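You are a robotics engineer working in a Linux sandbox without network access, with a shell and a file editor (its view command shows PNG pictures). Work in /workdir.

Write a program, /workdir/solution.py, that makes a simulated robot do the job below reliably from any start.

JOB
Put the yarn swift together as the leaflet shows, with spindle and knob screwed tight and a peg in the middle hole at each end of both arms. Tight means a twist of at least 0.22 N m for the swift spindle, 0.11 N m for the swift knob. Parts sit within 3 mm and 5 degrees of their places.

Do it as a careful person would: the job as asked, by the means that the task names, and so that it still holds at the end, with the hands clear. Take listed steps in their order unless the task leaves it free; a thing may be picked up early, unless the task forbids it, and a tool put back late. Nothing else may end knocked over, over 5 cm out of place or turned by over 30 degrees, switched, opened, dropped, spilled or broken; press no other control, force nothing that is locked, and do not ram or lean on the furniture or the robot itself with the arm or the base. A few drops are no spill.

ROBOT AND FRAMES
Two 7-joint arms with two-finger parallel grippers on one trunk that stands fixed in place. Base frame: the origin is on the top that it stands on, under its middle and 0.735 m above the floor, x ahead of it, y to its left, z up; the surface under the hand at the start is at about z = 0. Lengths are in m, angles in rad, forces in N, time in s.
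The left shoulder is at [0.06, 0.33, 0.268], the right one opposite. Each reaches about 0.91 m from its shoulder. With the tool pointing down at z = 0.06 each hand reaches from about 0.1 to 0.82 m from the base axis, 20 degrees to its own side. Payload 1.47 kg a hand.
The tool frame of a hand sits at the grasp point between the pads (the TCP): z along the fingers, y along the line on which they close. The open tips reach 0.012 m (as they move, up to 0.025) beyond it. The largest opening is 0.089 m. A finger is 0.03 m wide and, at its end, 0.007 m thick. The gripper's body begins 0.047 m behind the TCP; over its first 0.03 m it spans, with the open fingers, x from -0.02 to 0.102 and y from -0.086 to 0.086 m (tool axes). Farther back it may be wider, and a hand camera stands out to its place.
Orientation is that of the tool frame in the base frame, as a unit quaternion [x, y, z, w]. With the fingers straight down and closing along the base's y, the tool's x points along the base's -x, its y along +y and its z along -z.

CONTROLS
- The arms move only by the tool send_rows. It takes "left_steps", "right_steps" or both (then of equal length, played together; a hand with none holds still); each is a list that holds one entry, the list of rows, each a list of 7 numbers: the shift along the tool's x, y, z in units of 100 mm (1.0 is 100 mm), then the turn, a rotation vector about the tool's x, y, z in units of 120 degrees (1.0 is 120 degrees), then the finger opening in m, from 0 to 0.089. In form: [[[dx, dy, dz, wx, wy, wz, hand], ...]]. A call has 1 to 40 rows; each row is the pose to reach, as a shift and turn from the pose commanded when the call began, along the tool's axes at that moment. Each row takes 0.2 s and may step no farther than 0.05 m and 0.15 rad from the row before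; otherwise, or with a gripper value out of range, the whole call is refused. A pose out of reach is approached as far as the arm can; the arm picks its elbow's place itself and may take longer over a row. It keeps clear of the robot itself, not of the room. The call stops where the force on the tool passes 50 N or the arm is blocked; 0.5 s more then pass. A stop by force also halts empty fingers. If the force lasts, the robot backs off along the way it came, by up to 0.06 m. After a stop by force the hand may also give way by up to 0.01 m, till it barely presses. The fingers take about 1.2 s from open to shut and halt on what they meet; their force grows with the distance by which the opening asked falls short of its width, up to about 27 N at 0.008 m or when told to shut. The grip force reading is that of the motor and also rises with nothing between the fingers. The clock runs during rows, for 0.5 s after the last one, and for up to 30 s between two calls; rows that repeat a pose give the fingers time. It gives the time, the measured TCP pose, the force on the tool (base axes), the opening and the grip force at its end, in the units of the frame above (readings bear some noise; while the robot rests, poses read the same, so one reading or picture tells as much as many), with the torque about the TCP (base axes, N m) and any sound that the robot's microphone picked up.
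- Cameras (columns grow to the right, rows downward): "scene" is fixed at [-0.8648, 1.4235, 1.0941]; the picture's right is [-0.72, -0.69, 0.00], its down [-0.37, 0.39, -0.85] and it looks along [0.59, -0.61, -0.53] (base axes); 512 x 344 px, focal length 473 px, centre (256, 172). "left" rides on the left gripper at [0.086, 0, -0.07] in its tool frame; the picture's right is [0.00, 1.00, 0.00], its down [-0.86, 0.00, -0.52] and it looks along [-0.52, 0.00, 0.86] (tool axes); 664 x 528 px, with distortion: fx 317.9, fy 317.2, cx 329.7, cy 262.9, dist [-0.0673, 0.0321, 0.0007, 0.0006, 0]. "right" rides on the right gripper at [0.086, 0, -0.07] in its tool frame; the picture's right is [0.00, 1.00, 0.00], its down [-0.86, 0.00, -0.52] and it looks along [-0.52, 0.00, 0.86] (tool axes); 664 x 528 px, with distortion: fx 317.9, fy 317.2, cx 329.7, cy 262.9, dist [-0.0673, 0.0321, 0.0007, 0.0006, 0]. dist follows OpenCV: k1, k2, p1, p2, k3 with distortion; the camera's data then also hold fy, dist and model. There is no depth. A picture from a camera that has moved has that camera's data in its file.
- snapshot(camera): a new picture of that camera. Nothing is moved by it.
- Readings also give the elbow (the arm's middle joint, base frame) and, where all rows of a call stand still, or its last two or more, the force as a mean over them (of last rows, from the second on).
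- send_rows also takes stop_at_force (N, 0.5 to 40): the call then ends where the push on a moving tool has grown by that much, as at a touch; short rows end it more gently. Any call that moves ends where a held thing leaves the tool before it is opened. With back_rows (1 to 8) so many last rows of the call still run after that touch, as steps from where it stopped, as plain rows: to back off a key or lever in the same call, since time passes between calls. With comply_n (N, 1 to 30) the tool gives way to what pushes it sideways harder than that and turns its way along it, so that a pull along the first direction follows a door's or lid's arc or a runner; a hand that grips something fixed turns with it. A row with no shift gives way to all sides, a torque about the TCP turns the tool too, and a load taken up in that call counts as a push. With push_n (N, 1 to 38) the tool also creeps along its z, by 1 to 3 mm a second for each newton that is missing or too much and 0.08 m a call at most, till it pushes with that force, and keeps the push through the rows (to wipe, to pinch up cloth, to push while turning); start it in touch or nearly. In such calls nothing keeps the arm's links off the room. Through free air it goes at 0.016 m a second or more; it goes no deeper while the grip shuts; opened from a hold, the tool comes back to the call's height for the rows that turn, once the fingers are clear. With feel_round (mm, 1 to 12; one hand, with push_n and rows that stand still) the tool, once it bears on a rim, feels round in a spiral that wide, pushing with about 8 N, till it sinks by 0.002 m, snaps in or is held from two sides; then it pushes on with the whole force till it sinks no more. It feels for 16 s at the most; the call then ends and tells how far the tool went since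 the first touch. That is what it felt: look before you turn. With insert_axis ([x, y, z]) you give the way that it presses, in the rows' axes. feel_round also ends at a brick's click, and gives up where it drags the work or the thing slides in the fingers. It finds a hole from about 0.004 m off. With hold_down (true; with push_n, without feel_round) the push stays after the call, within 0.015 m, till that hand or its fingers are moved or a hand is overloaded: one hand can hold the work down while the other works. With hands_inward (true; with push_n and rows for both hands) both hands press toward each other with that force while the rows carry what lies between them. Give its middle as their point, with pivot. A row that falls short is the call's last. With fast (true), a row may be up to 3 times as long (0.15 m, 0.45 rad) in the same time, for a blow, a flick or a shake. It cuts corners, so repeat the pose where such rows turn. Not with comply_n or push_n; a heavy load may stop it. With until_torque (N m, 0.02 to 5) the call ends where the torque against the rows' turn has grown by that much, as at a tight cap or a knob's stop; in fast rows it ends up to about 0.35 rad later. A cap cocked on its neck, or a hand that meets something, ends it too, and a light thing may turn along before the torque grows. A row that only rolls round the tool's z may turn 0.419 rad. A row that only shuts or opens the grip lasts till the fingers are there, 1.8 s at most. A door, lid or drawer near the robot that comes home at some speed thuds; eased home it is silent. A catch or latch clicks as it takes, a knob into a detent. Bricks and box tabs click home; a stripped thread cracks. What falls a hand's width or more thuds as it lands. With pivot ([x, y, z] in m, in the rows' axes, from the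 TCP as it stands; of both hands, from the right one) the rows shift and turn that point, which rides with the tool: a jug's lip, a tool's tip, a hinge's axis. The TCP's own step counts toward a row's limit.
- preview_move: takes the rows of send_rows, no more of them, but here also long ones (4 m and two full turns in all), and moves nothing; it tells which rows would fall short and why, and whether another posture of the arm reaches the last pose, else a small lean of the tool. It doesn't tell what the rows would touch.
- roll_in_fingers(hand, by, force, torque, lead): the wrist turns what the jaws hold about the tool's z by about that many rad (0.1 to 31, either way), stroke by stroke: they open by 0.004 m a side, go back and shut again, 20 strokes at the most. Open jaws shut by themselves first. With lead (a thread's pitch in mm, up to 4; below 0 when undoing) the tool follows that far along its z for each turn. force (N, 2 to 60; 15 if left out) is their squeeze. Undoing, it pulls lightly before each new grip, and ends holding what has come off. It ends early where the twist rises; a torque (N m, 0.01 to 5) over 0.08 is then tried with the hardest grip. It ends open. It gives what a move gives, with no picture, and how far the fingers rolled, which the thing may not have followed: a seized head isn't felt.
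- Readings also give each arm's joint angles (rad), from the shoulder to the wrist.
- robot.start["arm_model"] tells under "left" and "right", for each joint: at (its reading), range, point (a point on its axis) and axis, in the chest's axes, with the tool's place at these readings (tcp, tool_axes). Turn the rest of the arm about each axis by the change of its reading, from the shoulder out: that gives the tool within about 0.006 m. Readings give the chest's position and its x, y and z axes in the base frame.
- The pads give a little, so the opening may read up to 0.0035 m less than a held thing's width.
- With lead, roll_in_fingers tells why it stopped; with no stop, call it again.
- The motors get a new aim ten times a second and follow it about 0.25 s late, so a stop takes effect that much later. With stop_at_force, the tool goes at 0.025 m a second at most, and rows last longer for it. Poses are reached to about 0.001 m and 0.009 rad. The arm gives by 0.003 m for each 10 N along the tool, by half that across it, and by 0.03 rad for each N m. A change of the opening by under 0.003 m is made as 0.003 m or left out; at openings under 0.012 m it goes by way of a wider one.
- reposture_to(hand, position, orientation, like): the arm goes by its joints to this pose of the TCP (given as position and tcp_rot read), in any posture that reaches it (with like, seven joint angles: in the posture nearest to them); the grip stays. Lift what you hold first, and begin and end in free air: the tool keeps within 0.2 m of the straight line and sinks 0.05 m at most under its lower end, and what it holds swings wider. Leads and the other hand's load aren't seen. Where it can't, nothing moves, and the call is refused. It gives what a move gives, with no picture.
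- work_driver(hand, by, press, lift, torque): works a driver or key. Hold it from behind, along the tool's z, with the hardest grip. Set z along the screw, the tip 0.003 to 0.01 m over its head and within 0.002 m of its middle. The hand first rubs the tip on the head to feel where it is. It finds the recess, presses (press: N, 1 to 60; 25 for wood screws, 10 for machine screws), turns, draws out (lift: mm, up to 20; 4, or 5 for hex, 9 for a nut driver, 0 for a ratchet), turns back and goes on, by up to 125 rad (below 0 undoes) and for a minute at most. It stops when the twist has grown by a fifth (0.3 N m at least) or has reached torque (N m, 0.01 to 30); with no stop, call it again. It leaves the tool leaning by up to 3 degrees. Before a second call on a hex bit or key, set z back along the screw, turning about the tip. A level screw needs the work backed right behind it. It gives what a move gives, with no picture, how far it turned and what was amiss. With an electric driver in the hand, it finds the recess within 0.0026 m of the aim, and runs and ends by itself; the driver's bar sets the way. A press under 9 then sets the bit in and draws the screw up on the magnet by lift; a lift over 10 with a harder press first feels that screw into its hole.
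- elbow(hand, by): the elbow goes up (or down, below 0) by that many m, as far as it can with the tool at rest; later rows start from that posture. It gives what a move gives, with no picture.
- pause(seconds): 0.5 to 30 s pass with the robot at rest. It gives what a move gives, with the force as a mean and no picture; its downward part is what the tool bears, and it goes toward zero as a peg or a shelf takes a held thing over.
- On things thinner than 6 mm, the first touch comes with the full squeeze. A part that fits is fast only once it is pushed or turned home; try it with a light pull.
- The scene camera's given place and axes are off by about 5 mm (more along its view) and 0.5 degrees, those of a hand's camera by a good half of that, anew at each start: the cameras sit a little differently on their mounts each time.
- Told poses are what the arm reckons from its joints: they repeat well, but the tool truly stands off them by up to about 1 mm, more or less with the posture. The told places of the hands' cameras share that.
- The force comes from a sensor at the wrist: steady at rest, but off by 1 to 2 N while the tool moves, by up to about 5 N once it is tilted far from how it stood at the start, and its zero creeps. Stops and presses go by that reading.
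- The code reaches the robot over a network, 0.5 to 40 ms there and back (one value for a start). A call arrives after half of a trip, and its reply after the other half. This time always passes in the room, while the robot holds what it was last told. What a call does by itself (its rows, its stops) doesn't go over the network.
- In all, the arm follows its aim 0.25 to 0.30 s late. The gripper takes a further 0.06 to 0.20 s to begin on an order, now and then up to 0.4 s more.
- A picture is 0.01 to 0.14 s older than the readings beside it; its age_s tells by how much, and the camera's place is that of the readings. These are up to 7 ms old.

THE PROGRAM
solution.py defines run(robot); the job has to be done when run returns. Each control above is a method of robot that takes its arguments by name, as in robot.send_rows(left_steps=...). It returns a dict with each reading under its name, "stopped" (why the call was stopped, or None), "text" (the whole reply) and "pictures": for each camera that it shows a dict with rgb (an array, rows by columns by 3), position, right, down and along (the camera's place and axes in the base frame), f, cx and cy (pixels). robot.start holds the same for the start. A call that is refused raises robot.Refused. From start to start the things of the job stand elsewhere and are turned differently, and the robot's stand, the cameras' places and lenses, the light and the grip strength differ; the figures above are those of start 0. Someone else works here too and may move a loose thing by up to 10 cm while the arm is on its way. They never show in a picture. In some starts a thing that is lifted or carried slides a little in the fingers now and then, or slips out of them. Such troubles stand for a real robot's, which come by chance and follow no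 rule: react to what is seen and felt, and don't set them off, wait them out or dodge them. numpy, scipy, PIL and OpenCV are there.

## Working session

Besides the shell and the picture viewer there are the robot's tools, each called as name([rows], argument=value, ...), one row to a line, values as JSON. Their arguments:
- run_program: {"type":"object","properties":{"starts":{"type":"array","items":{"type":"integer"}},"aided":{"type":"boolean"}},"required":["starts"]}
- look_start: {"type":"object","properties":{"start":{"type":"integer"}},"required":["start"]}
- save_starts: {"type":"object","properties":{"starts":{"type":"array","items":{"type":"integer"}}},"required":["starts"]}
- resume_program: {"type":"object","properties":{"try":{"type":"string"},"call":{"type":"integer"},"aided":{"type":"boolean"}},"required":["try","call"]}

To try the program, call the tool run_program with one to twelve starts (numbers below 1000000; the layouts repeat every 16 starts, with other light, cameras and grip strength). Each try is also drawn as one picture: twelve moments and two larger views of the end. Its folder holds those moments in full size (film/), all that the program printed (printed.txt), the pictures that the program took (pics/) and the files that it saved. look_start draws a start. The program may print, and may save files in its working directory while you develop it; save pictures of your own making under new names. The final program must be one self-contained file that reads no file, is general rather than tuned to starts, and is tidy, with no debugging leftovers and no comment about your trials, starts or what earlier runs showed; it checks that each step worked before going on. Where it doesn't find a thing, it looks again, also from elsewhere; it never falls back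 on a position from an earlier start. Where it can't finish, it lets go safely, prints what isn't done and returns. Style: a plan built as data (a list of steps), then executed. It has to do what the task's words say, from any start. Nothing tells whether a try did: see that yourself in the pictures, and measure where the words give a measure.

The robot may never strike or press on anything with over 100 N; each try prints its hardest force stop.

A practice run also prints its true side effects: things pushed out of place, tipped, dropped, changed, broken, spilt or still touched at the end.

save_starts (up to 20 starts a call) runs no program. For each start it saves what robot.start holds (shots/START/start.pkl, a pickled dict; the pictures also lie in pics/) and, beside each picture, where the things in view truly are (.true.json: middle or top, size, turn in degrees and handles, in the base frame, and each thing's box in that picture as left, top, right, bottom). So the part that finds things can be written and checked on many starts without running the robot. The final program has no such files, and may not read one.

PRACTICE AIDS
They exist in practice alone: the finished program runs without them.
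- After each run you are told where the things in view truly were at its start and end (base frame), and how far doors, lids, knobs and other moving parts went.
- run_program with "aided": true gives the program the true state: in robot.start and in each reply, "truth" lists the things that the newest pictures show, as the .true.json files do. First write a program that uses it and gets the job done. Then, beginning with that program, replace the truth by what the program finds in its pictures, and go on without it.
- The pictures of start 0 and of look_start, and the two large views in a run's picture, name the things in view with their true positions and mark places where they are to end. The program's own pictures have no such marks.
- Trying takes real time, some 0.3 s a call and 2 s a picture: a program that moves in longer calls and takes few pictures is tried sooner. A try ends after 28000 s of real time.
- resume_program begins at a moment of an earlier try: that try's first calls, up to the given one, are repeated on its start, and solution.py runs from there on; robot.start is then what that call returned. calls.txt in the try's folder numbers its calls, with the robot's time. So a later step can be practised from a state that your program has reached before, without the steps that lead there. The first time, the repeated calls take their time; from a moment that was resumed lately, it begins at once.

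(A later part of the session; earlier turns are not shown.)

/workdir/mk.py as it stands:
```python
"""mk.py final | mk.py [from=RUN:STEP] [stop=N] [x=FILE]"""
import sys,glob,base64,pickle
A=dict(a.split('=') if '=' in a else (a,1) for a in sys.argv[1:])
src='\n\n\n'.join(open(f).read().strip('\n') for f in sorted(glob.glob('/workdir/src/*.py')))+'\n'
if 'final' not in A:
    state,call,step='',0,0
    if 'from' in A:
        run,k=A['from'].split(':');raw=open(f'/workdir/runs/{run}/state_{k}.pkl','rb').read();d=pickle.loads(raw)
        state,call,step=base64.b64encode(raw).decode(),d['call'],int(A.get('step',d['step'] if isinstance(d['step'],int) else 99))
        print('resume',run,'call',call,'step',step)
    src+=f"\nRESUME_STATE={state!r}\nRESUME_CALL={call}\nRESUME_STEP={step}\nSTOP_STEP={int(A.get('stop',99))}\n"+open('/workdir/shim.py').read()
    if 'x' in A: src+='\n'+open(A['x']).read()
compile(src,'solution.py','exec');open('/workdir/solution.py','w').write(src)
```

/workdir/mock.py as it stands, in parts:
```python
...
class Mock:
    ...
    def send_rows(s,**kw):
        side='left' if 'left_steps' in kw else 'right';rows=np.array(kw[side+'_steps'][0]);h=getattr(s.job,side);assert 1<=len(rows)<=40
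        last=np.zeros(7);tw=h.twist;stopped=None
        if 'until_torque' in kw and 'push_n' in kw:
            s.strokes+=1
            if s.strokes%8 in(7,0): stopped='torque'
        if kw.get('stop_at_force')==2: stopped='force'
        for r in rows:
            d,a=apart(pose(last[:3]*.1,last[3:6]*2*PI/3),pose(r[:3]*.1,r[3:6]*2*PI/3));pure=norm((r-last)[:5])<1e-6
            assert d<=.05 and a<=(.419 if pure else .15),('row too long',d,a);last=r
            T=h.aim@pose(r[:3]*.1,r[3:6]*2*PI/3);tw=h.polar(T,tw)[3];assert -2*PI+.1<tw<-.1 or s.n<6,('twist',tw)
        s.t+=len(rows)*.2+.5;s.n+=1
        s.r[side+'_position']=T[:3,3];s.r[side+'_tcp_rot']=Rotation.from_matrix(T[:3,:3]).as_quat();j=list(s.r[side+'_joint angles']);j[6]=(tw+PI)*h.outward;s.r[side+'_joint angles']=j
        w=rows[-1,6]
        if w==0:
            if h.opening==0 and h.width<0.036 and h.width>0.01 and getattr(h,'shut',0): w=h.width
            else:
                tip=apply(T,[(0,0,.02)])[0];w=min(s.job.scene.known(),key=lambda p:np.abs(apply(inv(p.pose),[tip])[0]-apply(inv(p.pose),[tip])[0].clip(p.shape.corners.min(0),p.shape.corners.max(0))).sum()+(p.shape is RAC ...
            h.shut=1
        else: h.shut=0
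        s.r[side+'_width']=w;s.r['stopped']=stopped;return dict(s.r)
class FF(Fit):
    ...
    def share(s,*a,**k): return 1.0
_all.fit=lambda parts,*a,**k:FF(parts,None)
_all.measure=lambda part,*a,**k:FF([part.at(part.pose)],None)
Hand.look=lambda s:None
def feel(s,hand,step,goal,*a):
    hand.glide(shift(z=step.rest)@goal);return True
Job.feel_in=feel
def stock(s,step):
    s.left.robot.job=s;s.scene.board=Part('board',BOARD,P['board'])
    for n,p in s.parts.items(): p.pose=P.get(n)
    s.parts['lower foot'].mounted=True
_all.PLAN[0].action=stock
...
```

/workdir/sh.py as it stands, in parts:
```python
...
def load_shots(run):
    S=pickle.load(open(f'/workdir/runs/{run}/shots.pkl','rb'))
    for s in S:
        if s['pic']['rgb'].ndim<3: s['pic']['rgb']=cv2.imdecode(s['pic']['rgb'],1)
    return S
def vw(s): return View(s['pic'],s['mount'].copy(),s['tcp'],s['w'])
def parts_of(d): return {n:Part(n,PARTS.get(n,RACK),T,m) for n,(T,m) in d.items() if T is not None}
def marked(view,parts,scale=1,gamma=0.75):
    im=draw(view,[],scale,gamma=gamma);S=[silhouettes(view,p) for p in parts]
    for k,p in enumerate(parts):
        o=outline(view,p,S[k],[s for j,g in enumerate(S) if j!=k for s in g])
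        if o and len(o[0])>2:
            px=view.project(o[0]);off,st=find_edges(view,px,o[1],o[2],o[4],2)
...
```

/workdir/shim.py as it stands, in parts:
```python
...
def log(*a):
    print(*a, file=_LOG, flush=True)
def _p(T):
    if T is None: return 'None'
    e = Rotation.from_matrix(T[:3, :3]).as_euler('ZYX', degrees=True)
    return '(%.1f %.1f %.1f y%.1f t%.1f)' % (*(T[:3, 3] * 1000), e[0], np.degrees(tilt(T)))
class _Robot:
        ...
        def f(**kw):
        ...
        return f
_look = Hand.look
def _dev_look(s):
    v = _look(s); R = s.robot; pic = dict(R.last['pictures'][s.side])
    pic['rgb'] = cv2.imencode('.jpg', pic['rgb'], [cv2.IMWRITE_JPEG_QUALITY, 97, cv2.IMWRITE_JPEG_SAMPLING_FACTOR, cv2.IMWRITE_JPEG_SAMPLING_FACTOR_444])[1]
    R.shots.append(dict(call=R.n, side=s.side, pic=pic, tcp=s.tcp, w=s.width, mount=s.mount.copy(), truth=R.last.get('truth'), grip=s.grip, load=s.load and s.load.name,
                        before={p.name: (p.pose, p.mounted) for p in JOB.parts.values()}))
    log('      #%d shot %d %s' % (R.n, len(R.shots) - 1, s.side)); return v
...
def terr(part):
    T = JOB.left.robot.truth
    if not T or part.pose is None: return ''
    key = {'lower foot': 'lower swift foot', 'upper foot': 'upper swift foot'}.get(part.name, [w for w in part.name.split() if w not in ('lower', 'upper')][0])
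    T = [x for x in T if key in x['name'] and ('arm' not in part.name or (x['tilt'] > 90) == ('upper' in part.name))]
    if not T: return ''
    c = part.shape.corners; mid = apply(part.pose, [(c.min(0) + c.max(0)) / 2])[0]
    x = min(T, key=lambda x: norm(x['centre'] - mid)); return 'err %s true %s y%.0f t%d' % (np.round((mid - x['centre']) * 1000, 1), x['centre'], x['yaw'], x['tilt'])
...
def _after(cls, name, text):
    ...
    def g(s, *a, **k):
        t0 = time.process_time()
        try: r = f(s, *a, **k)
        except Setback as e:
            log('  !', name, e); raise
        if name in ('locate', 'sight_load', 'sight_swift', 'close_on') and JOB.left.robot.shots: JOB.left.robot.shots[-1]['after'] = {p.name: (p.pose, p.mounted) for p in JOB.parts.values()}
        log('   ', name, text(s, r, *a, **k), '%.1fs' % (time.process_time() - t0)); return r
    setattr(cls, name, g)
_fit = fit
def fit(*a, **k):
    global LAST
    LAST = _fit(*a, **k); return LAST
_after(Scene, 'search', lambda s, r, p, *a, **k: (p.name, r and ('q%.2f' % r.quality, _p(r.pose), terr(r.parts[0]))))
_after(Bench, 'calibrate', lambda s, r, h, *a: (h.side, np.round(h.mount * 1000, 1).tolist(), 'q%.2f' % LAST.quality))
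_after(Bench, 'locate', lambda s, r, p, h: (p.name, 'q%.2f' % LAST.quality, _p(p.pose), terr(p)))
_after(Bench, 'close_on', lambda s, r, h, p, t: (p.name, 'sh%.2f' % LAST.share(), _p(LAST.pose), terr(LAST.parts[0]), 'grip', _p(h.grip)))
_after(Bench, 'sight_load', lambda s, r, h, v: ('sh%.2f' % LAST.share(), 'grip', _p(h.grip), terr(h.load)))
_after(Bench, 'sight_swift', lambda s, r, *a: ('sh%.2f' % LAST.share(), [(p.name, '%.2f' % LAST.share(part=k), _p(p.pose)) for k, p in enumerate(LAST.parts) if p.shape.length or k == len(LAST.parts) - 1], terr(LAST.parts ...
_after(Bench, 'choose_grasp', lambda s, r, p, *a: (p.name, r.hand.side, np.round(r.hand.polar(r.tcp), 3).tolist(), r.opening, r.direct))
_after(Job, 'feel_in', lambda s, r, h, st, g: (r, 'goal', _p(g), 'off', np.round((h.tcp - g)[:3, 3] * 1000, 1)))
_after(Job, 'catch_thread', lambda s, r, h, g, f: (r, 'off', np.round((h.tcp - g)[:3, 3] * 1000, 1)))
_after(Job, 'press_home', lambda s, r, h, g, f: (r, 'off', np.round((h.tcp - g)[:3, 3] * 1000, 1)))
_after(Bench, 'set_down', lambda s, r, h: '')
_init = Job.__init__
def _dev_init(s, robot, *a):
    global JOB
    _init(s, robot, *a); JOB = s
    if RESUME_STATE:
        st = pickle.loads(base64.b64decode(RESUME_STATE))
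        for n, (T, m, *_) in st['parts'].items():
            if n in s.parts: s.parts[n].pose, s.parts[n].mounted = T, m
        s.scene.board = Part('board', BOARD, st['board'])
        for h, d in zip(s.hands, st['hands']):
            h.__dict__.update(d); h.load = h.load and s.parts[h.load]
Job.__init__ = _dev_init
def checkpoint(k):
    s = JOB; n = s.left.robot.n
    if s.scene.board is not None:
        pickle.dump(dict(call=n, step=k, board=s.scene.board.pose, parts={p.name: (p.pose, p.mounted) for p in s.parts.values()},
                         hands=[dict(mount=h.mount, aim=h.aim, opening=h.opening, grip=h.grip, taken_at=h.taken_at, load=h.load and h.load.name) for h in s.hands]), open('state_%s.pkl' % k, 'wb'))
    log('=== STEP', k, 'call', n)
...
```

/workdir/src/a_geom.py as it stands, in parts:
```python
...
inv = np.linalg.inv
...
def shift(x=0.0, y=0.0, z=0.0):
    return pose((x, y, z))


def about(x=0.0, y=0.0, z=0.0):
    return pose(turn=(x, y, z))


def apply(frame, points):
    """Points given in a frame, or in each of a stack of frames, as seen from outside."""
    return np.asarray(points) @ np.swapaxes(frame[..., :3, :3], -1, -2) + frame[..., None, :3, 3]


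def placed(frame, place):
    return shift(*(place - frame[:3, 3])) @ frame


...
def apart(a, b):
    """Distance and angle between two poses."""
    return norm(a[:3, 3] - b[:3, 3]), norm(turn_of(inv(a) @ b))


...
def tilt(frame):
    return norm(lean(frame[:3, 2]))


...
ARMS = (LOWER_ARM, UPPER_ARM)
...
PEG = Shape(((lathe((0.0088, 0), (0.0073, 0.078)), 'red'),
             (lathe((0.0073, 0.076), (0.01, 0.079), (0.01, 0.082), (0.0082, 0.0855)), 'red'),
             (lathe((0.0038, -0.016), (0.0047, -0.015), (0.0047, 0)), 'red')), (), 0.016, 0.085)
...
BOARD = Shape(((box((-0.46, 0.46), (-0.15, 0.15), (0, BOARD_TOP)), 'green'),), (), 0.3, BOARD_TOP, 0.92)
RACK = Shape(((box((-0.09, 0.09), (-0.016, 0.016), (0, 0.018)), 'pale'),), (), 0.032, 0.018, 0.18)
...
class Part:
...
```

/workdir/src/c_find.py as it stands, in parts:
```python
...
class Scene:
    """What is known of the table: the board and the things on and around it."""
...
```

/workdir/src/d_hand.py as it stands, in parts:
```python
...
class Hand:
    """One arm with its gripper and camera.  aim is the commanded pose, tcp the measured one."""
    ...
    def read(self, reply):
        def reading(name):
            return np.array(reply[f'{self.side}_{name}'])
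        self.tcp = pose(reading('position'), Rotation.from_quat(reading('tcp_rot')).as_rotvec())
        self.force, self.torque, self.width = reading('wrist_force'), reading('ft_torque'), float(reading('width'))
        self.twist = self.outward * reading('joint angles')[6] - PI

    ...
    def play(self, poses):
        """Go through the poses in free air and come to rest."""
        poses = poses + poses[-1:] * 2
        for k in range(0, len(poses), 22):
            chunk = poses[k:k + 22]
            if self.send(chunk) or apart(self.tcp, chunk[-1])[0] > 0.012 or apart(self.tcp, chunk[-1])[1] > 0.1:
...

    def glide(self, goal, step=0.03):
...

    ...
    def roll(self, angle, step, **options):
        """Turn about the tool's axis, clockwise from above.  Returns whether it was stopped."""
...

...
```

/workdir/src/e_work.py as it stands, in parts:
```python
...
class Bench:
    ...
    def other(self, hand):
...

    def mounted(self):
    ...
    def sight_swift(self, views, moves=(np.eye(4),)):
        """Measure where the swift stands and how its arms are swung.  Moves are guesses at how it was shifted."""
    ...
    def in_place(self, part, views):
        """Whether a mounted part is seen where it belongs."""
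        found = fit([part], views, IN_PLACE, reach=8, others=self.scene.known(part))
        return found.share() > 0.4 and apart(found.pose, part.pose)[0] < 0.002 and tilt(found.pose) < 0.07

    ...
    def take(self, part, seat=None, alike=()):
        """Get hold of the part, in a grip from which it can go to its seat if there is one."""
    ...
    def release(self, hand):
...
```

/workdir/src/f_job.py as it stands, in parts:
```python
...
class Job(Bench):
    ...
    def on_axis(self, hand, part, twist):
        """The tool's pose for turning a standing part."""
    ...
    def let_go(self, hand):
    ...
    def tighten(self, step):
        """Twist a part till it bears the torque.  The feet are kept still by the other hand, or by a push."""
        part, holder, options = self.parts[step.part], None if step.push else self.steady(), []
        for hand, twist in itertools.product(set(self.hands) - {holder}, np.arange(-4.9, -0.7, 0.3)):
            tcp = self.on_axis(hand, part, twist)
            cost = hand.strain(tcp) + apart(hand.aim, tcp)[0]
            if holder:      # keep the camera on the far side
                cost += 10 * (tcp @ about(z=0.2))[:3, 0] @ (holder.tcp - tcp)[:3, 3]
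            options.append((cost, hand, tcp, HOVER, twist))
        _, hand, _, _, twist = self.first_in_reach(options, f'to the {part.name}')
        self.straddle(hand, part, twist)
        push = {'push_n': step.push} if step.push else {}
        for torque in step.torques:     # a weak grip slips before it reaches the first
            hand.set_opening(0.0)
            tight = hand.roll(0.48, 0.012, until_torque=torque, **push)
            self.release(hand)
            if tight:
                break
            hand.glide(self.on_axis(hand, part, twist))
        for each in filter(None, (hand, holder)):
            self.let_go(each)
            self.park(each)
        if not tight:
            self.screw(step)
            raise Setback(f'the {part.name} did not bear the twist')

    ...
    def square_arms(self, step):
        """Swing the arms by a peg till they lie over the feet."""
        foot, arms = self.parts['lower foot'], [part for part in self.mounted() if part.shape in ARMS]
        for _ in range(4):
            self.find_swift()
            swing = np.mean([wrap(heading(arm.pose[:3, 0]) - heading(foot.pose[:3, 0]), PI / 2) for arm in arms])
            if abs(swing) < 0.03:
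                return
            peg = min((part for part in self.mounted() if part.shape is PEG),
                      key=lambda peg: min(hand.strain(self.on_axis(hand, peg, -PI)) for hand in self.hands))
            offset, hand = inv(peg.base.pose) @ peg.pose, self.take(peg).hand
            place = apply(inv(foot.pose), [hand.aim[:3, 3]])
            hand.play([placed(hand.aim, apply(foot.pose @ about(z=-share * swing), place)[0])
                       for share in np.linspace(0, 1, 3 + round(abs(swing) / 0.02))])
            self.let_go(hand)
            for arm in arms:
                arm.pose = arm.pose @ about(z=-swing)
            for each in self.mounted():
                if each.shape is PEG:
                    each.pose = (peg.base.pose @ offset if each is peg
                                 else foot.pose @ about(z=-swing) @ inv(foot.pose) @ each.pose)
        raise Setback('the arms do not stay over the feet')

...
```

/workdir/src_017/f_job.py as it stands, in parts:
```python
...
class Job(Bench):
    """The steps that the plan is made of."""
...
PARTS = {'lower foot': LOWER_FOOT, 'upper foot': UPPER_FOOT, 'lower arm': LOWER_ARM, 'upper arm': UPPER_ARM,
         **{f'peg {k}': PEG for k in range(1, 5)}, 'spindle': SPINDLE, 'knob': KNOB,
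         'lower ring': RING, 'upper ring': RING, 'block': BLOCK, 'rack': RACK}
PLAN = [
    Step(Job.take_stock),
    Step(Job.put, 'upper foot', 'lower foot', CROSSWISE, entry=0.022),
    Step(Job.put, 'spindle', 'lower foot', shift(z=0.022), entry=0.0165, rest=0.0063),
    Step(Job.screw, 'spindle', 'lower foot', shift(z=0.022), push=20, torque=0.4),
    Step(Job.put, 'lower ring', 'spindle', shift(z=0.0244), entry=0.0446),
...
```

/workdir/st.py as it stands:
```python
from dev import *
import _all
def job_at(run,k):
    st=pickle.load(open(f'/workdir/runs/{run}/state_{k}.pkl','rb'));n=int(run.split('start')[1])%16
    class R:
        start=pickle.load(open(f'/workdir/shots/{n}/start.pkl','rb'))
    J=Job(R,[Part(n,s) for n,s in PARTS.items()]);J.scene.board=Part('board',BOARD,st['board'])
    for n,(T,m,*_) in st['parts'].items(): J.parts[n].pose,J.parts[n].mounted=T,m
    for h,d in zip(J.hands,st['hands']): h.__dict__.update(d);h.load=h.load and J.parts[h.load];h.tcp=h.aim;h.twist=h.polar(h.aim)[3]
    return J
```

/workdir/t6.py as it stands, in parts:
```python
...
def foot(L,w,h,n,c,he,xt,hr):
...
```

```bash
cd /workdir && python - <<'E'
import re
s=open('shim.py').read()
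s=s.replace("{p.name: (p.pose, p.mounted) for p in JOB.parts.values()}","_snap()").replace("{p.name: (p.pose, p.mounted) for p in s.parts.values()}","_snap()")
s=s.replace("_look = Hand.look\n","def _snap(): return {p.name: (p.pose, p.base and p.base.name) for p in JOB.parts.values()}\n_look = Hand.look\n")
s=s.replace("""        for n, (T, m, *_) in st['parts'].items():
            if n in s.parts: s.parts[n].pose, s.parts[n].mounted = T, m
        s.scene.board = Part('board', BOARD, st['board'])
""","""        s.scene.board = Part('board', BOARD, st['board'])
        for n, (T, m, *_) in st['parts'].items():
            if m is True: m = next((x.on for x in ALL_STEPS if x.part == n), 'board')
            if n in s.parts: s.parts[n].pose, s.parts[n].base = T, s.parts.get(m, s.scene.board) if m else None
""")
s=s.replace("""_after(Job, 'feel_in', lambda s, r, h, st, g: (r, 'goal', _p(g), 'off', np.round((h.tcp - g)[:3, 3] * 1000, 1)))
_after(Job, 'catch_thread', lambda s, r, h, g, f: (r, 'off', np.round((h.tcp - g)[:3, 3] * 1000, 1)))
_after(Job, 'press_home', lambda s, r, h, g, f: (r, 'off', np.round((h.tcp - g)[:3, 3] * 1000, 1)))
""","""for _n in ('feel_in', 'catch_thread', 'slip_in'):
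    _after(Job, _n, lambda s, r, h, z, f: (r, 'over floor %.1f' % ((h.tcp[2, 3] - z) * 1000), 'free', np.round(f, 1)))
_after(Bench, 'in_place', lambda s, r, p, v: (p.name, bool(r), 'sh%.2f' % LAST.share(), 'd%.1f' % (1000 * apart(LAST.pose, p.pose)[0]), _p(LAST.pose), terr(LAST.parts[0])))
_after(Job, 'steady', lambda s, r: r.side)
ALL_STEPS = list(PLAN)
for _s in PLAN: _s.enter = getattr(Job, _s.enter.__name__)
""")
s=s.replace("""        log('   ', name, text(s, r, *a, **k), '%.1fs' % (time.process_time() - t0)); return r
    setattr""","""        try: tx = text(s, r, *a, **k)
        except Exception as e: tx = repr(e)
        log('   ', name, tx, '%.1fs' % (time.process_time() - t0)); return r
    g.__name__ = name
    setattr""")
s=s.replace("""_fit = fit
def fit(*a, **k):
    global LAST
    LAST = _fit(*a, **k); return LAST
""","""_fit = fit
FITS = []
def fit(*a, **k):
    global LAST
    LAST = _fit(*a, **k); FITS.append(LAST); del FITS[:-60]; return LAST
def chosen(part):
    return next((f for f in FITS[::-1] if any(p.pose is part.pose for p in f.parts)), LAST)
""")
s=s.replace("lambda s, r, p, h: (p.name, 'q%.2f' % LAST.quality,","lambda s, r, p, h: (p.name, 'q%.2f' % chosen(p).quality,")
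s=s.replace("lambda s, r, h, v: ('sh%.2f' % LAST.share(), 'grip'","lambda s, r, h, v: ('sh%.2f q%.2f' % (chosen(h.load).share(), chosen(h.load).quality), 'grip'")
s=s.replace("""_after(Bench, 'sight_swift', lambda s, r, *a: ('sh%.2f' % LAST.share(), [(p.name, '%.2f' % LAST.share(part=k), _p(p.pose)) for k, p in enumerate(LAST.parts) if p.shape.length or k == len(LAST.parts) - 1], terr(LAST.parts[0])))""",
"""def _sw(s, r, *a):
    L = chosen(s.parts['lower foot'])
    return ('sh%.2f' % L.share(), [(p.name, '%.2f' % L.share(part=k), _p(p.pose)) for k, p in enumerate(L.parts) if p.shape.length and p.name != 'upper foot'], terr(L.parts[0]))
_after(Bench, 'sight_swift', _sw)""")
open('shim.py','w').write(s)

s=open('st.py').read()
s=s.replace("    for n,(T,m,*_) in st['parts'].items(): J.parts[n].pose,J.parts[n].mounted=T,m\n","""    for n,(T,m,*_) in st['parts'].items():
        if m is True: m=next((x.on for x in PLAN if x.part==n),'board')
        J.parts[n].pose,J.parts[n].base=T,J.parts.get(m,J.scene.board) if m else None
""")
open('st.py','w').write(s)
s=open('sh.py').read()
s=s.replace("def parts_of(d): return {n:Part(n,PARTS.get(n,RACK),T,m) for n,(T,m) in d.items() if T is not None}","""def parts_of(d):
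    P={n:Part(n,PARTS.get(n,RACK),T) for n,(T,m) in d.items() if T is not None}
    for n,(T,m) in d.items():
        if m is True: m=next((x.on for x in PLAN if x.part==n),'board')
        if m and n in P: P[n].base=P.get(m,P[n])
    return P""")
open('sh.py','w').write(s)
s=open('mock.py').read()
s=s.replace("""def feel(s,hand,step,goal,*a):
    hand.glide(shift(z=step.rest)@goal);return True
Job.feel_in=feel
""","""def feel(s,hand,floor,*a):
    hand.glide(shift(z=floor-hand.aim[2,3])@hand.aim);return True
for x in _all.PLAN:
    if x.enter is Job.feel_in: x.enter=feel
Job.feel_in=feel
""").replace("s.parts['lower foot'].mounted=True","s.parts['lower foot'].base=s.scene.board")
s=s.replace("""        if 'until_torque' in kw and 'push_n' in kw:
            s.strokes+=1
            if s.strokes%8 in(7,0): stopped='torque'
""","""        if kw.get('until_torque',0)>0.2: stopped='torque'
        elif kw.get('push_n')==7:
            s.strokes+=1
            if s.strokes%7==0: stopped='torque'
""")
open('mock.py','w').write(s)
E
python mk.py && timeout 550 python mock.py 0 2 3 9 2>&1 | tail -40
```

```text
  File "/workdir/_all.py", line 1519, in run
    left_over = list(itertools.dropwhile(job.carry_out, PLAN))
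  File "/workdir/_all.py", line 1450, in carry_out
    step.action(self, step)
    ~~~~~~~~~~~^^^^^^^^^^^^
  File "/workdir/_all.py", line 1239, in put
    self.insert(hand, step)
    ~~~~~~~~~~~^^^^^^^^^^^^
  File "/workdir/_all.py", line 1277, in insert
    self.sight_swift([view])
    ~~~~~~~~~~~~~~~~^^^^^^^^
  File "/workdir/_all.py", line 1031, in sight_swift
    found = max((attempt(move, 0) for move in moves), key=Fit.share)
  File "/workdir/_all.py", line 389, in share
    marks = self.marks[(self.marks[:, 2] != FAINT) | (self.marks[:, 3] > 0)]
                        ~~~~~~~~~~^^^^^^
TypeError: 'NoneType' object is not subscriptable
3 ufoot:L | 9 calls 24s cpu 0
Traceback (most recent call last):
  File "/workdir/mock.py", line 74, in <module>
    try: _all.run(R)
         ~~~~~~~~^^^
  File "/workdir/_all.py", line 1519, in run
    left_over = list(itertools.dropwhile(job.carry_out, PLAN))
  File "/workdir/_all.py", line 1450, in carry_out
    step.action(self, step)
    ~~~~~~~~~~~^^^^^^^^^^^^
  File "/workdir/_all.py", line 1239, in put
    self.insert(hand, step)
    ~~~~~~~~~~~^^^^^^^^^^^^
  File "/workdir/_all.py", line 1277, in insert
    self.sight_swift([view])
    ~~~~~~~~~~~~~~~~^^^^^^^^
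  File "/workdir/_all.py", line 1031, in sight_swift
    found = max((attempt(move, 0) for move in moves), key=Fit.share)
  File "/workdir/_all.py", line 389, in share
    marks = self.marks[(self.marks[:, 2] != FAINT) | (self.marks[:, 3] > 0)]
                        ~~~~~~~~~~^^^^^^
TypeError: 'NoneType' object is not subscriptable
9 ufoot:L | 10 calls 30s cpu 0
```

```bash
cd /workdir && sed -i 's/^_all.fit=lambda/Fit.share=FF.share\n_all.fit=lambda/' mock.py && (timeout 570 python mock.py 0 1 2 3 4 5 6 7 > o1.txt 2>&1 & timeout 570 python mock.py 8 9 10 11 12 13 14 15 > o2.txt 2>&1; wait); cat o1.txt o2.txt | cut -c1-250
```

```text
The swift is put together.
0 ufoot:L spindle:L lring:L larm:L uarm:R uring:L knob:L peg 1:R(3s) peg 2:L peg 3:L peg 4:R | 276 calls 660s cpu 21
The swift is put together.
1 ufoot:L spindle:L lring:L larm:L uarm:R uring:L* uring:L knob:R peg 1:R peg 2:R peg 3:R peg 4:R | 281 calls 650s cpu 19
The swift is put together.
2 ufoot:R spindle:L lring:L larm:L uarm:R uring:L knob:L peg 1:R(4s) peg 2:L(3s) peg 3:L peg 4:R | 275 calls 654s cpu 26
The swift is put together.
3 ufoot:L spindle:L lring:L* lring:L larm:L uarm:R uring:L* uring:L knob:R peg 1:R peg 2:R peg 3:R peg 4:R | 292 calls 673s cpu 24
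The swift is put together.
4 ufoot:L spindle:L lring:L* lring:L larm:L uarm:R uring:L* uring:L knob:L peg 1:R peg 2:L peg 3:R peg 4:R | 297 calls 686s cpu 27
The swift is put together.
5 ufoot:L spindle:L lring:L larm:L uarm:R uring:L* uring:L knob:R peg 1:R peg 2:R peg 3:R peg 4:R | 281 calls 648s cpu 21
The swift is put together.
6 ufoot:L spindle:L lring:L larm:L uarm:R uring:L* uring:L knob:R peg 1:R peg 2:L peg 3:R peg 4:R | 293 calls 690s cpu 22
The swift is put together.
7 ufoot:L spindle:L lring:L larm:L uarm:L uring:L* uring:L knob:L* knob:L peg 1:R peg 2:R peg 3:R peg 4:R | 294 calls 684s cpu 23
The swift is put together.
8 ufoot:L spindle:L lring:L larm:L uarm:L uring:L knob:L peg 1:R(3s) peg 2:L peg 3:L peg 4:R | 272 calls 631s cpu 19
The swift is put together.
9 ufoot:L spindle:L* spindle:L lring:L larm:L uarm:L uring:L* uring:L knob:R peg 1:R peg 2:L peg 3:L peg 4:R | 297 calls 696s cpu 22
The swift is put together.
10 ufoot:R spindle:L lring:L larm:L uarm:L uring:L knob:L peg 1:L(3s) peg 2:L peg 3:L peg 4:R | 269 calls 637s cpu 20
The swift is put together.
11 ufoot:L spindle:L lring:L larm:L uarm:L uring:L knob:L peg 1:L(4s) peg 2:L peg 3:L peg 4:R | 266 calls 621s cpu 24
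The swift is put together.
12 ufoot:L spindle:L lring:L* lring:L larm:L uarm:R uring:L* uring:L knob:R* knob:R peg 1:R peg 2:R peg 3:R peg 4:R | 298 calls 680s cpu 23
The swift is put together.
13 ufoot:L spindle:L lring:L* lring:L larm:L uarm:R uring:L* uring:L knob:L* knob:R peg 1:R peg 2:R peg 3:R peg 4:R | 308 calls 711s cpu 24
The swift is put together.
14 ufoot:L spindle:L lring:L larm:L uarm:L uring:L knob:L peg 1:L peg 2:L peg 3:L peg 4:R | 266 calls 617s cpu 16
The swift is put together.
15 spindle:R ufoot:R spindle:L lring:L larm:L uarm:R uring:L* uring:L knob:R* knob:R peg 1:R peg 2:R peg 3:R peg 4:R | 308 calls 721s cpu 19
```

```bash
cd /workdir && ls runs && cat > t18.py <<'E'
from sh import *
import glob,os
class B(Bench):
    def __init__(s,P): s.scene=Scene(list(P.values()));s.parts=s.scene.parts
FITS=[];f0=_all.fit
def f(*a,**k):
    r=f0(*a,**k);FITS.append(r);return r
_all.fit=f
for run in sorted(glob.glob('runs/017*')):
    run=os.path.basename(run);S=load_shots(run);out=[]
    for i,s in enumerate(S):
        if 'after' not in s or s['load']: continue
        P=parts_of(s['after']);M=[p for p in P.values() if p.base]
        if len(M)<2: continue
        b=B(P);v=vw(s);FITS.clear()
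        if v.camera[2,3]<0.15: continue
        try: b.sight_swift([v])
        except Setback: out.append(f'{i}:FAIL{max(x.share() for x in FITS):.2f}');continue
        sh=max(x.share() for x in FITS)
        order=[x.part for x in PLAN if x.action is Job.put];p=max(M,key=lambda p:order.index(p.name) if p.name in order else -1)
        old=p.pose;r=b.in_place(p,[v]);L=FITS[-1]
        out.append(f'{i}:{sh:.2f} {p.name.replace("lower ","l").replace("upper ","u")} {"ok" if r else "NO"} {L.share():.2f}/{1000*apart(L.pose,old)[0]:.1f}/{np.degrees(tilt(L.pose)):.1f}')
    print(run,' | '.join(out))
E
timeout 550 python t18.py
```

```text
002_start0
003_start0
004_start15
005_start8
006_start8
007_start8
008_start8
009_start0
009_start15
010_start0
010_start12
010_start3
010_start9
011_start8
012_start8
013_start8
014_start8
015_start8
016_start8
017_start0
017_start12
017_start15
017_start3
017_start8
017_start9
018_start8
019_start15Traceback (most recent call last):
  File "/workdir/t18.py", line 5, in <module>
    FITS=[];f0=_all.fit
               ^^^^
NameError: name '_all' is not defined. Did you mean: 'all'?
```

```bash
cd /workdir && sed -i 's/^import glob,os/import glob,os,_all/' t18.py && timeout 550 python t18.py
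```

```text
017_start0 21:0.99 ufoot ok 0.99/0.3/0.2
017_start12 21:0.99 ufoot ok 1.00/0.3/0.2 | 30:0.95 spindle ok 0.94/0.5/0.4 | 31:0.94 spindle ok 0.96/0.4/0.9 | 32:0.99 spindle ok 0.96/0.3/0.6 | 33:FAIL0.00 | 37:0.98 spindle NO 0.00/0.0/0.2 | 38:0.50 spindle NO 0.00/0.0/0.2 | 41:0.96 lring ok 0.96/0.2/0.7 | 42:FAIL0.00 | 45:0.85 larm ok 0.97/1.0/0.4 | 46:0.79 larm ok 0.70/1.0/0.2 | 49:0.91 uarm ok 0.89/1.9/0.6
017_start15 24:0.99 ufoot ok 0.98/0.3/0.3 | 28:0.89 spindle ok 1.00/0.3/0.6 | 29:0.93 spindle ok 0.90/0.3/0.9 | 30:0.90 spindle ok 0.96/0.5/1.2 | 31:FAIL0.00 | 34:0.88 lring ok 0.96/0.7/0.6 | 35:FAIL0.00 | 38:0.87 larm ok 0.98/1.0/0.1 | 39:FAIL0.11 | 42:0.80 uarm ok 0.94/1.7/0.5
017_start3 21:0.97 ufoot ok 0.95/0.3/0.2 | 25:0.80 spindle ok 0.89/0.0/0.2 | 26:0.97 spindle ok 0.96/0.1/0.5 | 27:0.99 spindle ok 1.00/0.3/1.0
017_start8 21:0.99 ufoot ok 0.97/0.7/0.1 | 25:0.83 spindle ok 0.96/1.0/0.1 | 26:0.95 spindle ok 0.98/0.1/0.5 | 27:0.85 spindle ok 0.91/0.7/0.4 | 28:FAIL0.00 | 31:0.98 lring ok 0.95/0.4/0.3 | 32:1.00 lring NO 0.00/0.0/0.1 | 35:0.88 larm ok 0.98/0.5/0.0 | 36:0.84 larm ok 0.79/0.5/0.3 | 39:0.91 uarm ok 0.99/0.7/0.1 | 40:FAIL0.00 | 43:0.72 uring ok 0.98/0.6/0.9 | 44:FAIL0.25 | 47:0.83 knob NO 0.96/2.2/0.3 | 48:0.73 knob ok 0.84/1.0/0.6 | 49:0.87 knob ok 0.81/0.6/0.1 | 50:0.79 knob NO 0.00/0.0/0.2 | 51:0.91 knob NO 0.00/0.0/0.2 | 72:0.89 peg 1 NO 0.00/0.0/12.9 | 91:0.88 peg 1 NO 0.00/0.0/13.6
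017_start9 21:1.00 ufoot ok 1.00/0.5/0.2
```

```bash
cd /workdir && python - <<'E'
s=open('src/e_work.py').read()
s=s.replace("apart(found.pose, part.pose)[0] < 0.002 and tilt(found.pose) < 0.07","apart(found.pose, part.pose)[0] < 0.003 and tilt(found.pose) < 0.07")
open('src/e_work.py','w').write(s)
s=open('src/f_job.py').read()
s=s.replace("""        for hand, twist in itertools.product(set(self.hands) - {holder}, np.arange(-4.9, -0.7, 0.3)):""",
"""        for hand, twist in itertools.product([self.other(holder)] if holder else self.hands, np.arange(-4.9, -0.7, 0.3)):""")
s=s.replace("""            tight = hand.roll(0.48, 0.012, until_torque=torque, **push)
            self.release(hand)
            if tight:
                break
            hand.glide(self.on_axis(hand, part, twist))
""","""            if tight := hand.roll(0.48, 0.012, until_torque=torque, **push):
                break
            self.release(hand)
            hand.glide(self.on_axis(hand, part, twist))
""")
s=s.replace("""            offset, hand = inv(peg.base.pose) @ peg.pose, self.take(peg).hand
            place = apply(inv(foot.pose), [hand.aim[:3, 3]])
            hand.play([placed(hand.aim, apply(foot.pose @ about(z=-share * swing), place)[0])
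                       for share in np.linspace(0, 1, 3 + round(abs(swing) / 0.02))])
            self.let_go(hand)
            for arm in arms:
                arm.pose = arm.pose @ about(z=-swing)
            for each in self.mounted():
                if each.shape is PEG:
                    each.pose = (peg.base.pose @ offset if each is peg
                                 else foot.pose @ about(z=-swing) @ inv(foot.pose) @ each.pose)
""","""            moves = [foot.pose @ about(z=-share * swing) @ inv(foot.pose)
                     for share in np.linspace(0, 1, 3 + round(abs(swing) / 0.02))]
            squared_poses = {part: moves[-1] @ part.pose for part in self.mounted() if part.shape in (*ARMS, PEG)}
            hand = self.take(peg).hand
            hand.play([placed(hand.aim, (move @ hand.aim)[:3, 3]) for move in moves])
            self.let_go(hand)
            for part, frame in squared_poses.items():
                part.pose = frame
""")
open('src/f_job.py','w').write(s)
E
python mk.py && timeout 300 python mock.py 0 && python tab.py 2>&1 | cut -c1-200 | head -40
```

```text
The swift is put together.
0 ufoot:L spindle:L lring:L larm:L uarm:R uring:L knob:L peg 1:R(4s) peg 2:L peg 3:L peg 4:R | 276 calls 668s cpu 23
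--- 0 L [0.0839, 0.7299, 0.328] [0.0, 1.0, 0.0, 0.001] R [0.4614, 0.0355, 0.269] [0.0, 1.0, 0.0, 0.0] chest [0.0001, 0.0001, 0.2679] scene [-0.8648  1.4235  1.0941]
  ring(0.094,0.521,0.004 y94) ring(0.038,0.538,0.004 y-152) board(0.29,0.2,0.014 y-90) lower foot(0.29,0.2,0.02 y-90) arm(0.394,0.492,0.018 y-84) arm(0.405,-0.045,0.018 y-90 t180) knob(0.232,-0.086,0.
--- 1 L [0.4628, 0.0034, 0.332] [0.0, 1.0, 0.0, 0.0] R [0.2476, -0.6837, 0.3482] [0.0, 1.0, 0.0, 0.0] chest [0.0001, -0.0, 0.2679] scene [-0.2971 -0.732   1.3333]
  ring(0.245,0.327,0.013 y41) ring(0.178,0.334,0.009 y-132 t21) board(0.34,-0.05,0.014 y-90) lower foot(0.34,-0.05,0.02 y-90) arm(0.455,0.195,0.018 y-90) arm(0.455,-0.295,0.018 y-90 t180) knob(0.244,-
--- 2 L [0.4153, 0.3868, 0.326] [0.0, 1.0, 0.001, 0.0] R [0.5018, -0.0046, 0.333] [0.0, 1.0, 0.0, 0.0] chest [0.0, 0.0, 0.268] scene [-0.0124  0.9704  0.8629]
  ring(0.158,0.517,0.013 y-175) ring(0.037,0.532,0.004 y64) board(0.29,0.2,0.014 y-90) lower foot(0.29,0.2,0.02 y-90) arm(0.363,0.5,0.018 y-82) arm(0.405,-0.045,0.018 y-90 t180) peg(0.29,-0.06,0.062 y
--- 3 L [0.5211, 0.0067, 0.295] [0.0, 1.0, 0.001, 0.001] R [0.3957, -0.3813, 0.3072] [0.0, 1.0, 0.0, 0.0] chest [0.0001, 0.0, 0.268] scene [-0.1131 -0.3083  1.4865]
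  ring(0.199,0.237,0.013 y-158) ring(0.185,0.288,0.011 y-176 t31) board(0.34,-0.05,0.014 y-90) lower foot(0.34,-0.05,0.02 y-90) arm(0.455,0.195,0.018 y-90) arm(0.455,-0.295,0.018 y-90 t180) knob(0.26,
--- 4 L [0.3819, 0.0869, 0.3459] [-0.001, 1.0, 0.0, 0.0] R [0.4891, -0.3428, 0.2525] [0.0, 1.0, 0.0, 0.001] chest [0.0001, -0.0, 0.268] scene [-0.0017  0.1488  1.1361]
  ring(0.172,0.353,0.004 y-43) board(0.34,0.05,0.014 y-90) lower foot(0.34,0.05,0.02 y-90) arm(0.455,0.295,0.018 y-90) arm(0.455,-0.195,0.018 y-90 t180) knob(0.232,-0.228,0.021 y-117) peg(0.34,-0.21,0
--- 5 L [0.4623, 0.0218, 0.322] [-0.001, 1.0, 0.0, 0.001] R [0.3609, -0.2899, 0.3533] [0.0, 1.0, 0.0, 0.0] chest [0.0001, 0.0, 0.268] scene [-0.002  -0.9564  0.3889]
  ring(0.259,0.365,0.013 y-84) board(0.34,-0.05,0.014 y-90) lower foot(0.34,-0.05,0.02 y-90) arm(0.426,0.245,0.018 y-85) arm(0.455,-0.295,0.018 y-90 t180) knob(0.245,-0.35,0.021 y-90) peg(0.34,-0.31,0
--- 6 L [0.4312, 0.1685, 0.2602] [0.0, 1.0, 0.0, 0.0] R [0.3525, -0.1705, 0.3573] [0.0, 1.0, 0.0, 0.0] chest [0.0001, -0.0001, 0.2678] scene [-0.131   0.0058  1.072 ]
  ring(0.156,0.381,0.004 y-168) ring(0.246,0.382,0.013 y-127) board(0.34,0.05,0.014 y-90) lower foot(0.34,0.05,0.02 y-90) arm(0.455,0.295,0.018 y-90) arm(0.455,-0.195,0.018 y-90 t180) knob(0.227,-0.24
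--- 7 L [0.4309, 0.169, 0.2805] [0.0, 1.0, 0.0, 0.0] R [0.36, -0.1541, 0.3302] [0.0, 1.0, 0.0, 0.0] chest [0.0, 0.0001, 0.2679] scene [-1.1000e-03 -8.4700e-02  1.1739e+00]
  ring(0.159,0.334,0.013 y66) ring(0.146,0.493,0.013 y48) board(0.29,0.05,0.014 y-90) lower foot(0.29,0.05,0.02 y-90) arm(0.405,0.295,0.018 y-90) arm(0.405,-0.195,0.018 y-90 t180) knob(0.195,-0.25,0.0
--- 8 L [0.4159, 0.2807, 0.2588] [0.001, 1.0, 0.002, -0.001] R [0.3713, -0.1251, 0.3273] [0.0, 1.0, 0.0, 0.0] chest [-0.0, 0.0001, 0.268] scene [-0.0532  0.8719  0.7404]
  ring(0.111,0.545,0.004 y-33) ring(0.226,0.554,0.013 y-36) board(0.34,0.1,0.014 y-90) lower foot(0.34,0.1,0.02 y-90) arm(0.455,0.345,0.018 y-90) arm(0.455,-0.145,0.018 y-90 t180) knob(0.245,-0.2,0.02
--- 9 L [0.3393, 0.196, 0.341] [-0.001, 1.0, -0.001, 0.0] R [0.4807, -0.1193, 0.257] [0.0, 1.0, 0.0, 0.001] chest [0.0002, 0.0001, 0.268] scene [ 0.0589 -0.0172  1.1755]
  ring(0.187,0.552,0.012 y65 t39) board(0.34,0.1,0.014 y-90) lower foot(0.34,0.1,0.02 y-90) arm(0.455,0.345,0.018 y-90) arm(0.455,-0.145,0.018 y-90 t180) knob(0.205,-0.187,0.021 y47) peg(0.34,-0.16,0.
--- 10 L [0.4276, 0.177, 0.2752] [0.001, 1.0, 0.001, 0.0] R [0.3763, -0.1069, 0.3148] [0.0, 1.0, 0.0, 0.0] chest [0.0001, -0.0, 0.268] scene [-0.0851  0.367   1.4661]
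  ring(0.21,0.528,0.013 y50) board(0.34,0.15,0.014 y-90) lower foot(0.34,0.15,0.02 y-90) arm(0.455,0.395,0.018 y-90) arm(0.455,-0.095,0.018 y-90 t180) knob(0.275,-0.147,0.021 y-113) peg(0.34,-0.11,0.0
--- 11 L [0.4112, 0.3401, 0.2794] [0.0, 1.0, -0.001, 0.0] R [0.5125, -0.0288, 0.3284] [-0.001, 1.0, 0.0, 0.001] chest [-0.0002, -0.0, 0.2679] scene [-0.3012 -1.2437  1.0734]
  board(0.34,0.15,0.014 y-90) lower foot(0.34,0.15,0.02 y-90) arm(0.455,0.395,0.018 y-90) arm(0.455,-0.095,0.018 y-90 t180) knob(0.245,-0.15,0.021 y-90) peg(0.34,-0.11,0.062 y-90) p-0.158 p-0.206 p-0.
--- 12 L [0.4618, -0.0136, 0.2704] [0.001, 1.0, 0.001, -0.002] R [0.38, -0.536, 0.3587] [0.0, 1.0, 0.0, 0.001] chest [-0.0001, 0.0001, 0.268] scene [ 0.0282 -0.4621  1.1455]
  ring(0.175,0.173,0.008 y-121 t18) ring(0.127,0.239,0.004 y-175) board(0.34,-0.15,0.014 y-90) lower foot(0.34,-0.15,0.02 y-90) arm(0.43,0.209,0.018 y98) arm(0.455,-0.395,0.018 y-90 t180) knob(0.18,-0
--- 13 L [0.4635, 0.0057, 0.3327] [-0.001, 1.0, 0.0, 0.0] R [0.3608, -0.4331, 0.3286] [0.0, 1.0, 0.001, 0.001] chest [0.0, -0.0001, 0.268] scene [-0.377  -0.9015  1.5748]
  ring(0.208,0.328,0.013 y88) board(0.29,0.0,0.014 y-90) lower foot(0.29,0.0,0.02 y-90) arm(0.351,0.326,0.018 y-90) arm(0.405,-0.245,0.018 y-90 t180) knob(0.195,-0.3,0.021 y-90) peg(0.29,-0.26,0.062 y
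--- 14 L [0.3302, 0.2111, 0.3594] [0.0, 1.0, 0.0, 0.0] R [0.3759, -0.1077, 0.3515] [-0.001, 1.0, 0.0, 0.0] chest [-0.0002, -0.0001, 0.2682] scene [-0.2525 -0.2502  1.0121]
  ring(0.205,0.59,0.013 y75) board(0.34,0.15,0.014 y-90) lower foot(0.34,0.15,0.02 y-90) arm(0.455,0.395,0.018 y-90) arm(0.455,-0.095,0.018 y-90 t180) knob(0.245,-0.15,0.021 y-90) peg(0.34,-0.11,0.062
--- 15 L [0.505, 0.0156, 0.2786] [-0.001, 1.0, 0.0, 0.0] R [0.3835, -0.4134, 0.3403] [0.0, 1.0, 0.002, -0.001] chest [0.0001, 0.0001, 0.2679] scene [0.0121 0.0037 1.1249]
  ring(0.059,0.249,0.004 y169) ring(0.24,0.366,0.013 y83) board(0.34,-0.05,0.014 y-90) lower foot(0.34,-0.05,0.02 y-90) arm(0.455,0.195,0.018 y-90) arm(0.455,-0.295,0.018 y-90 t180) knob(0.298,-0.361,
```

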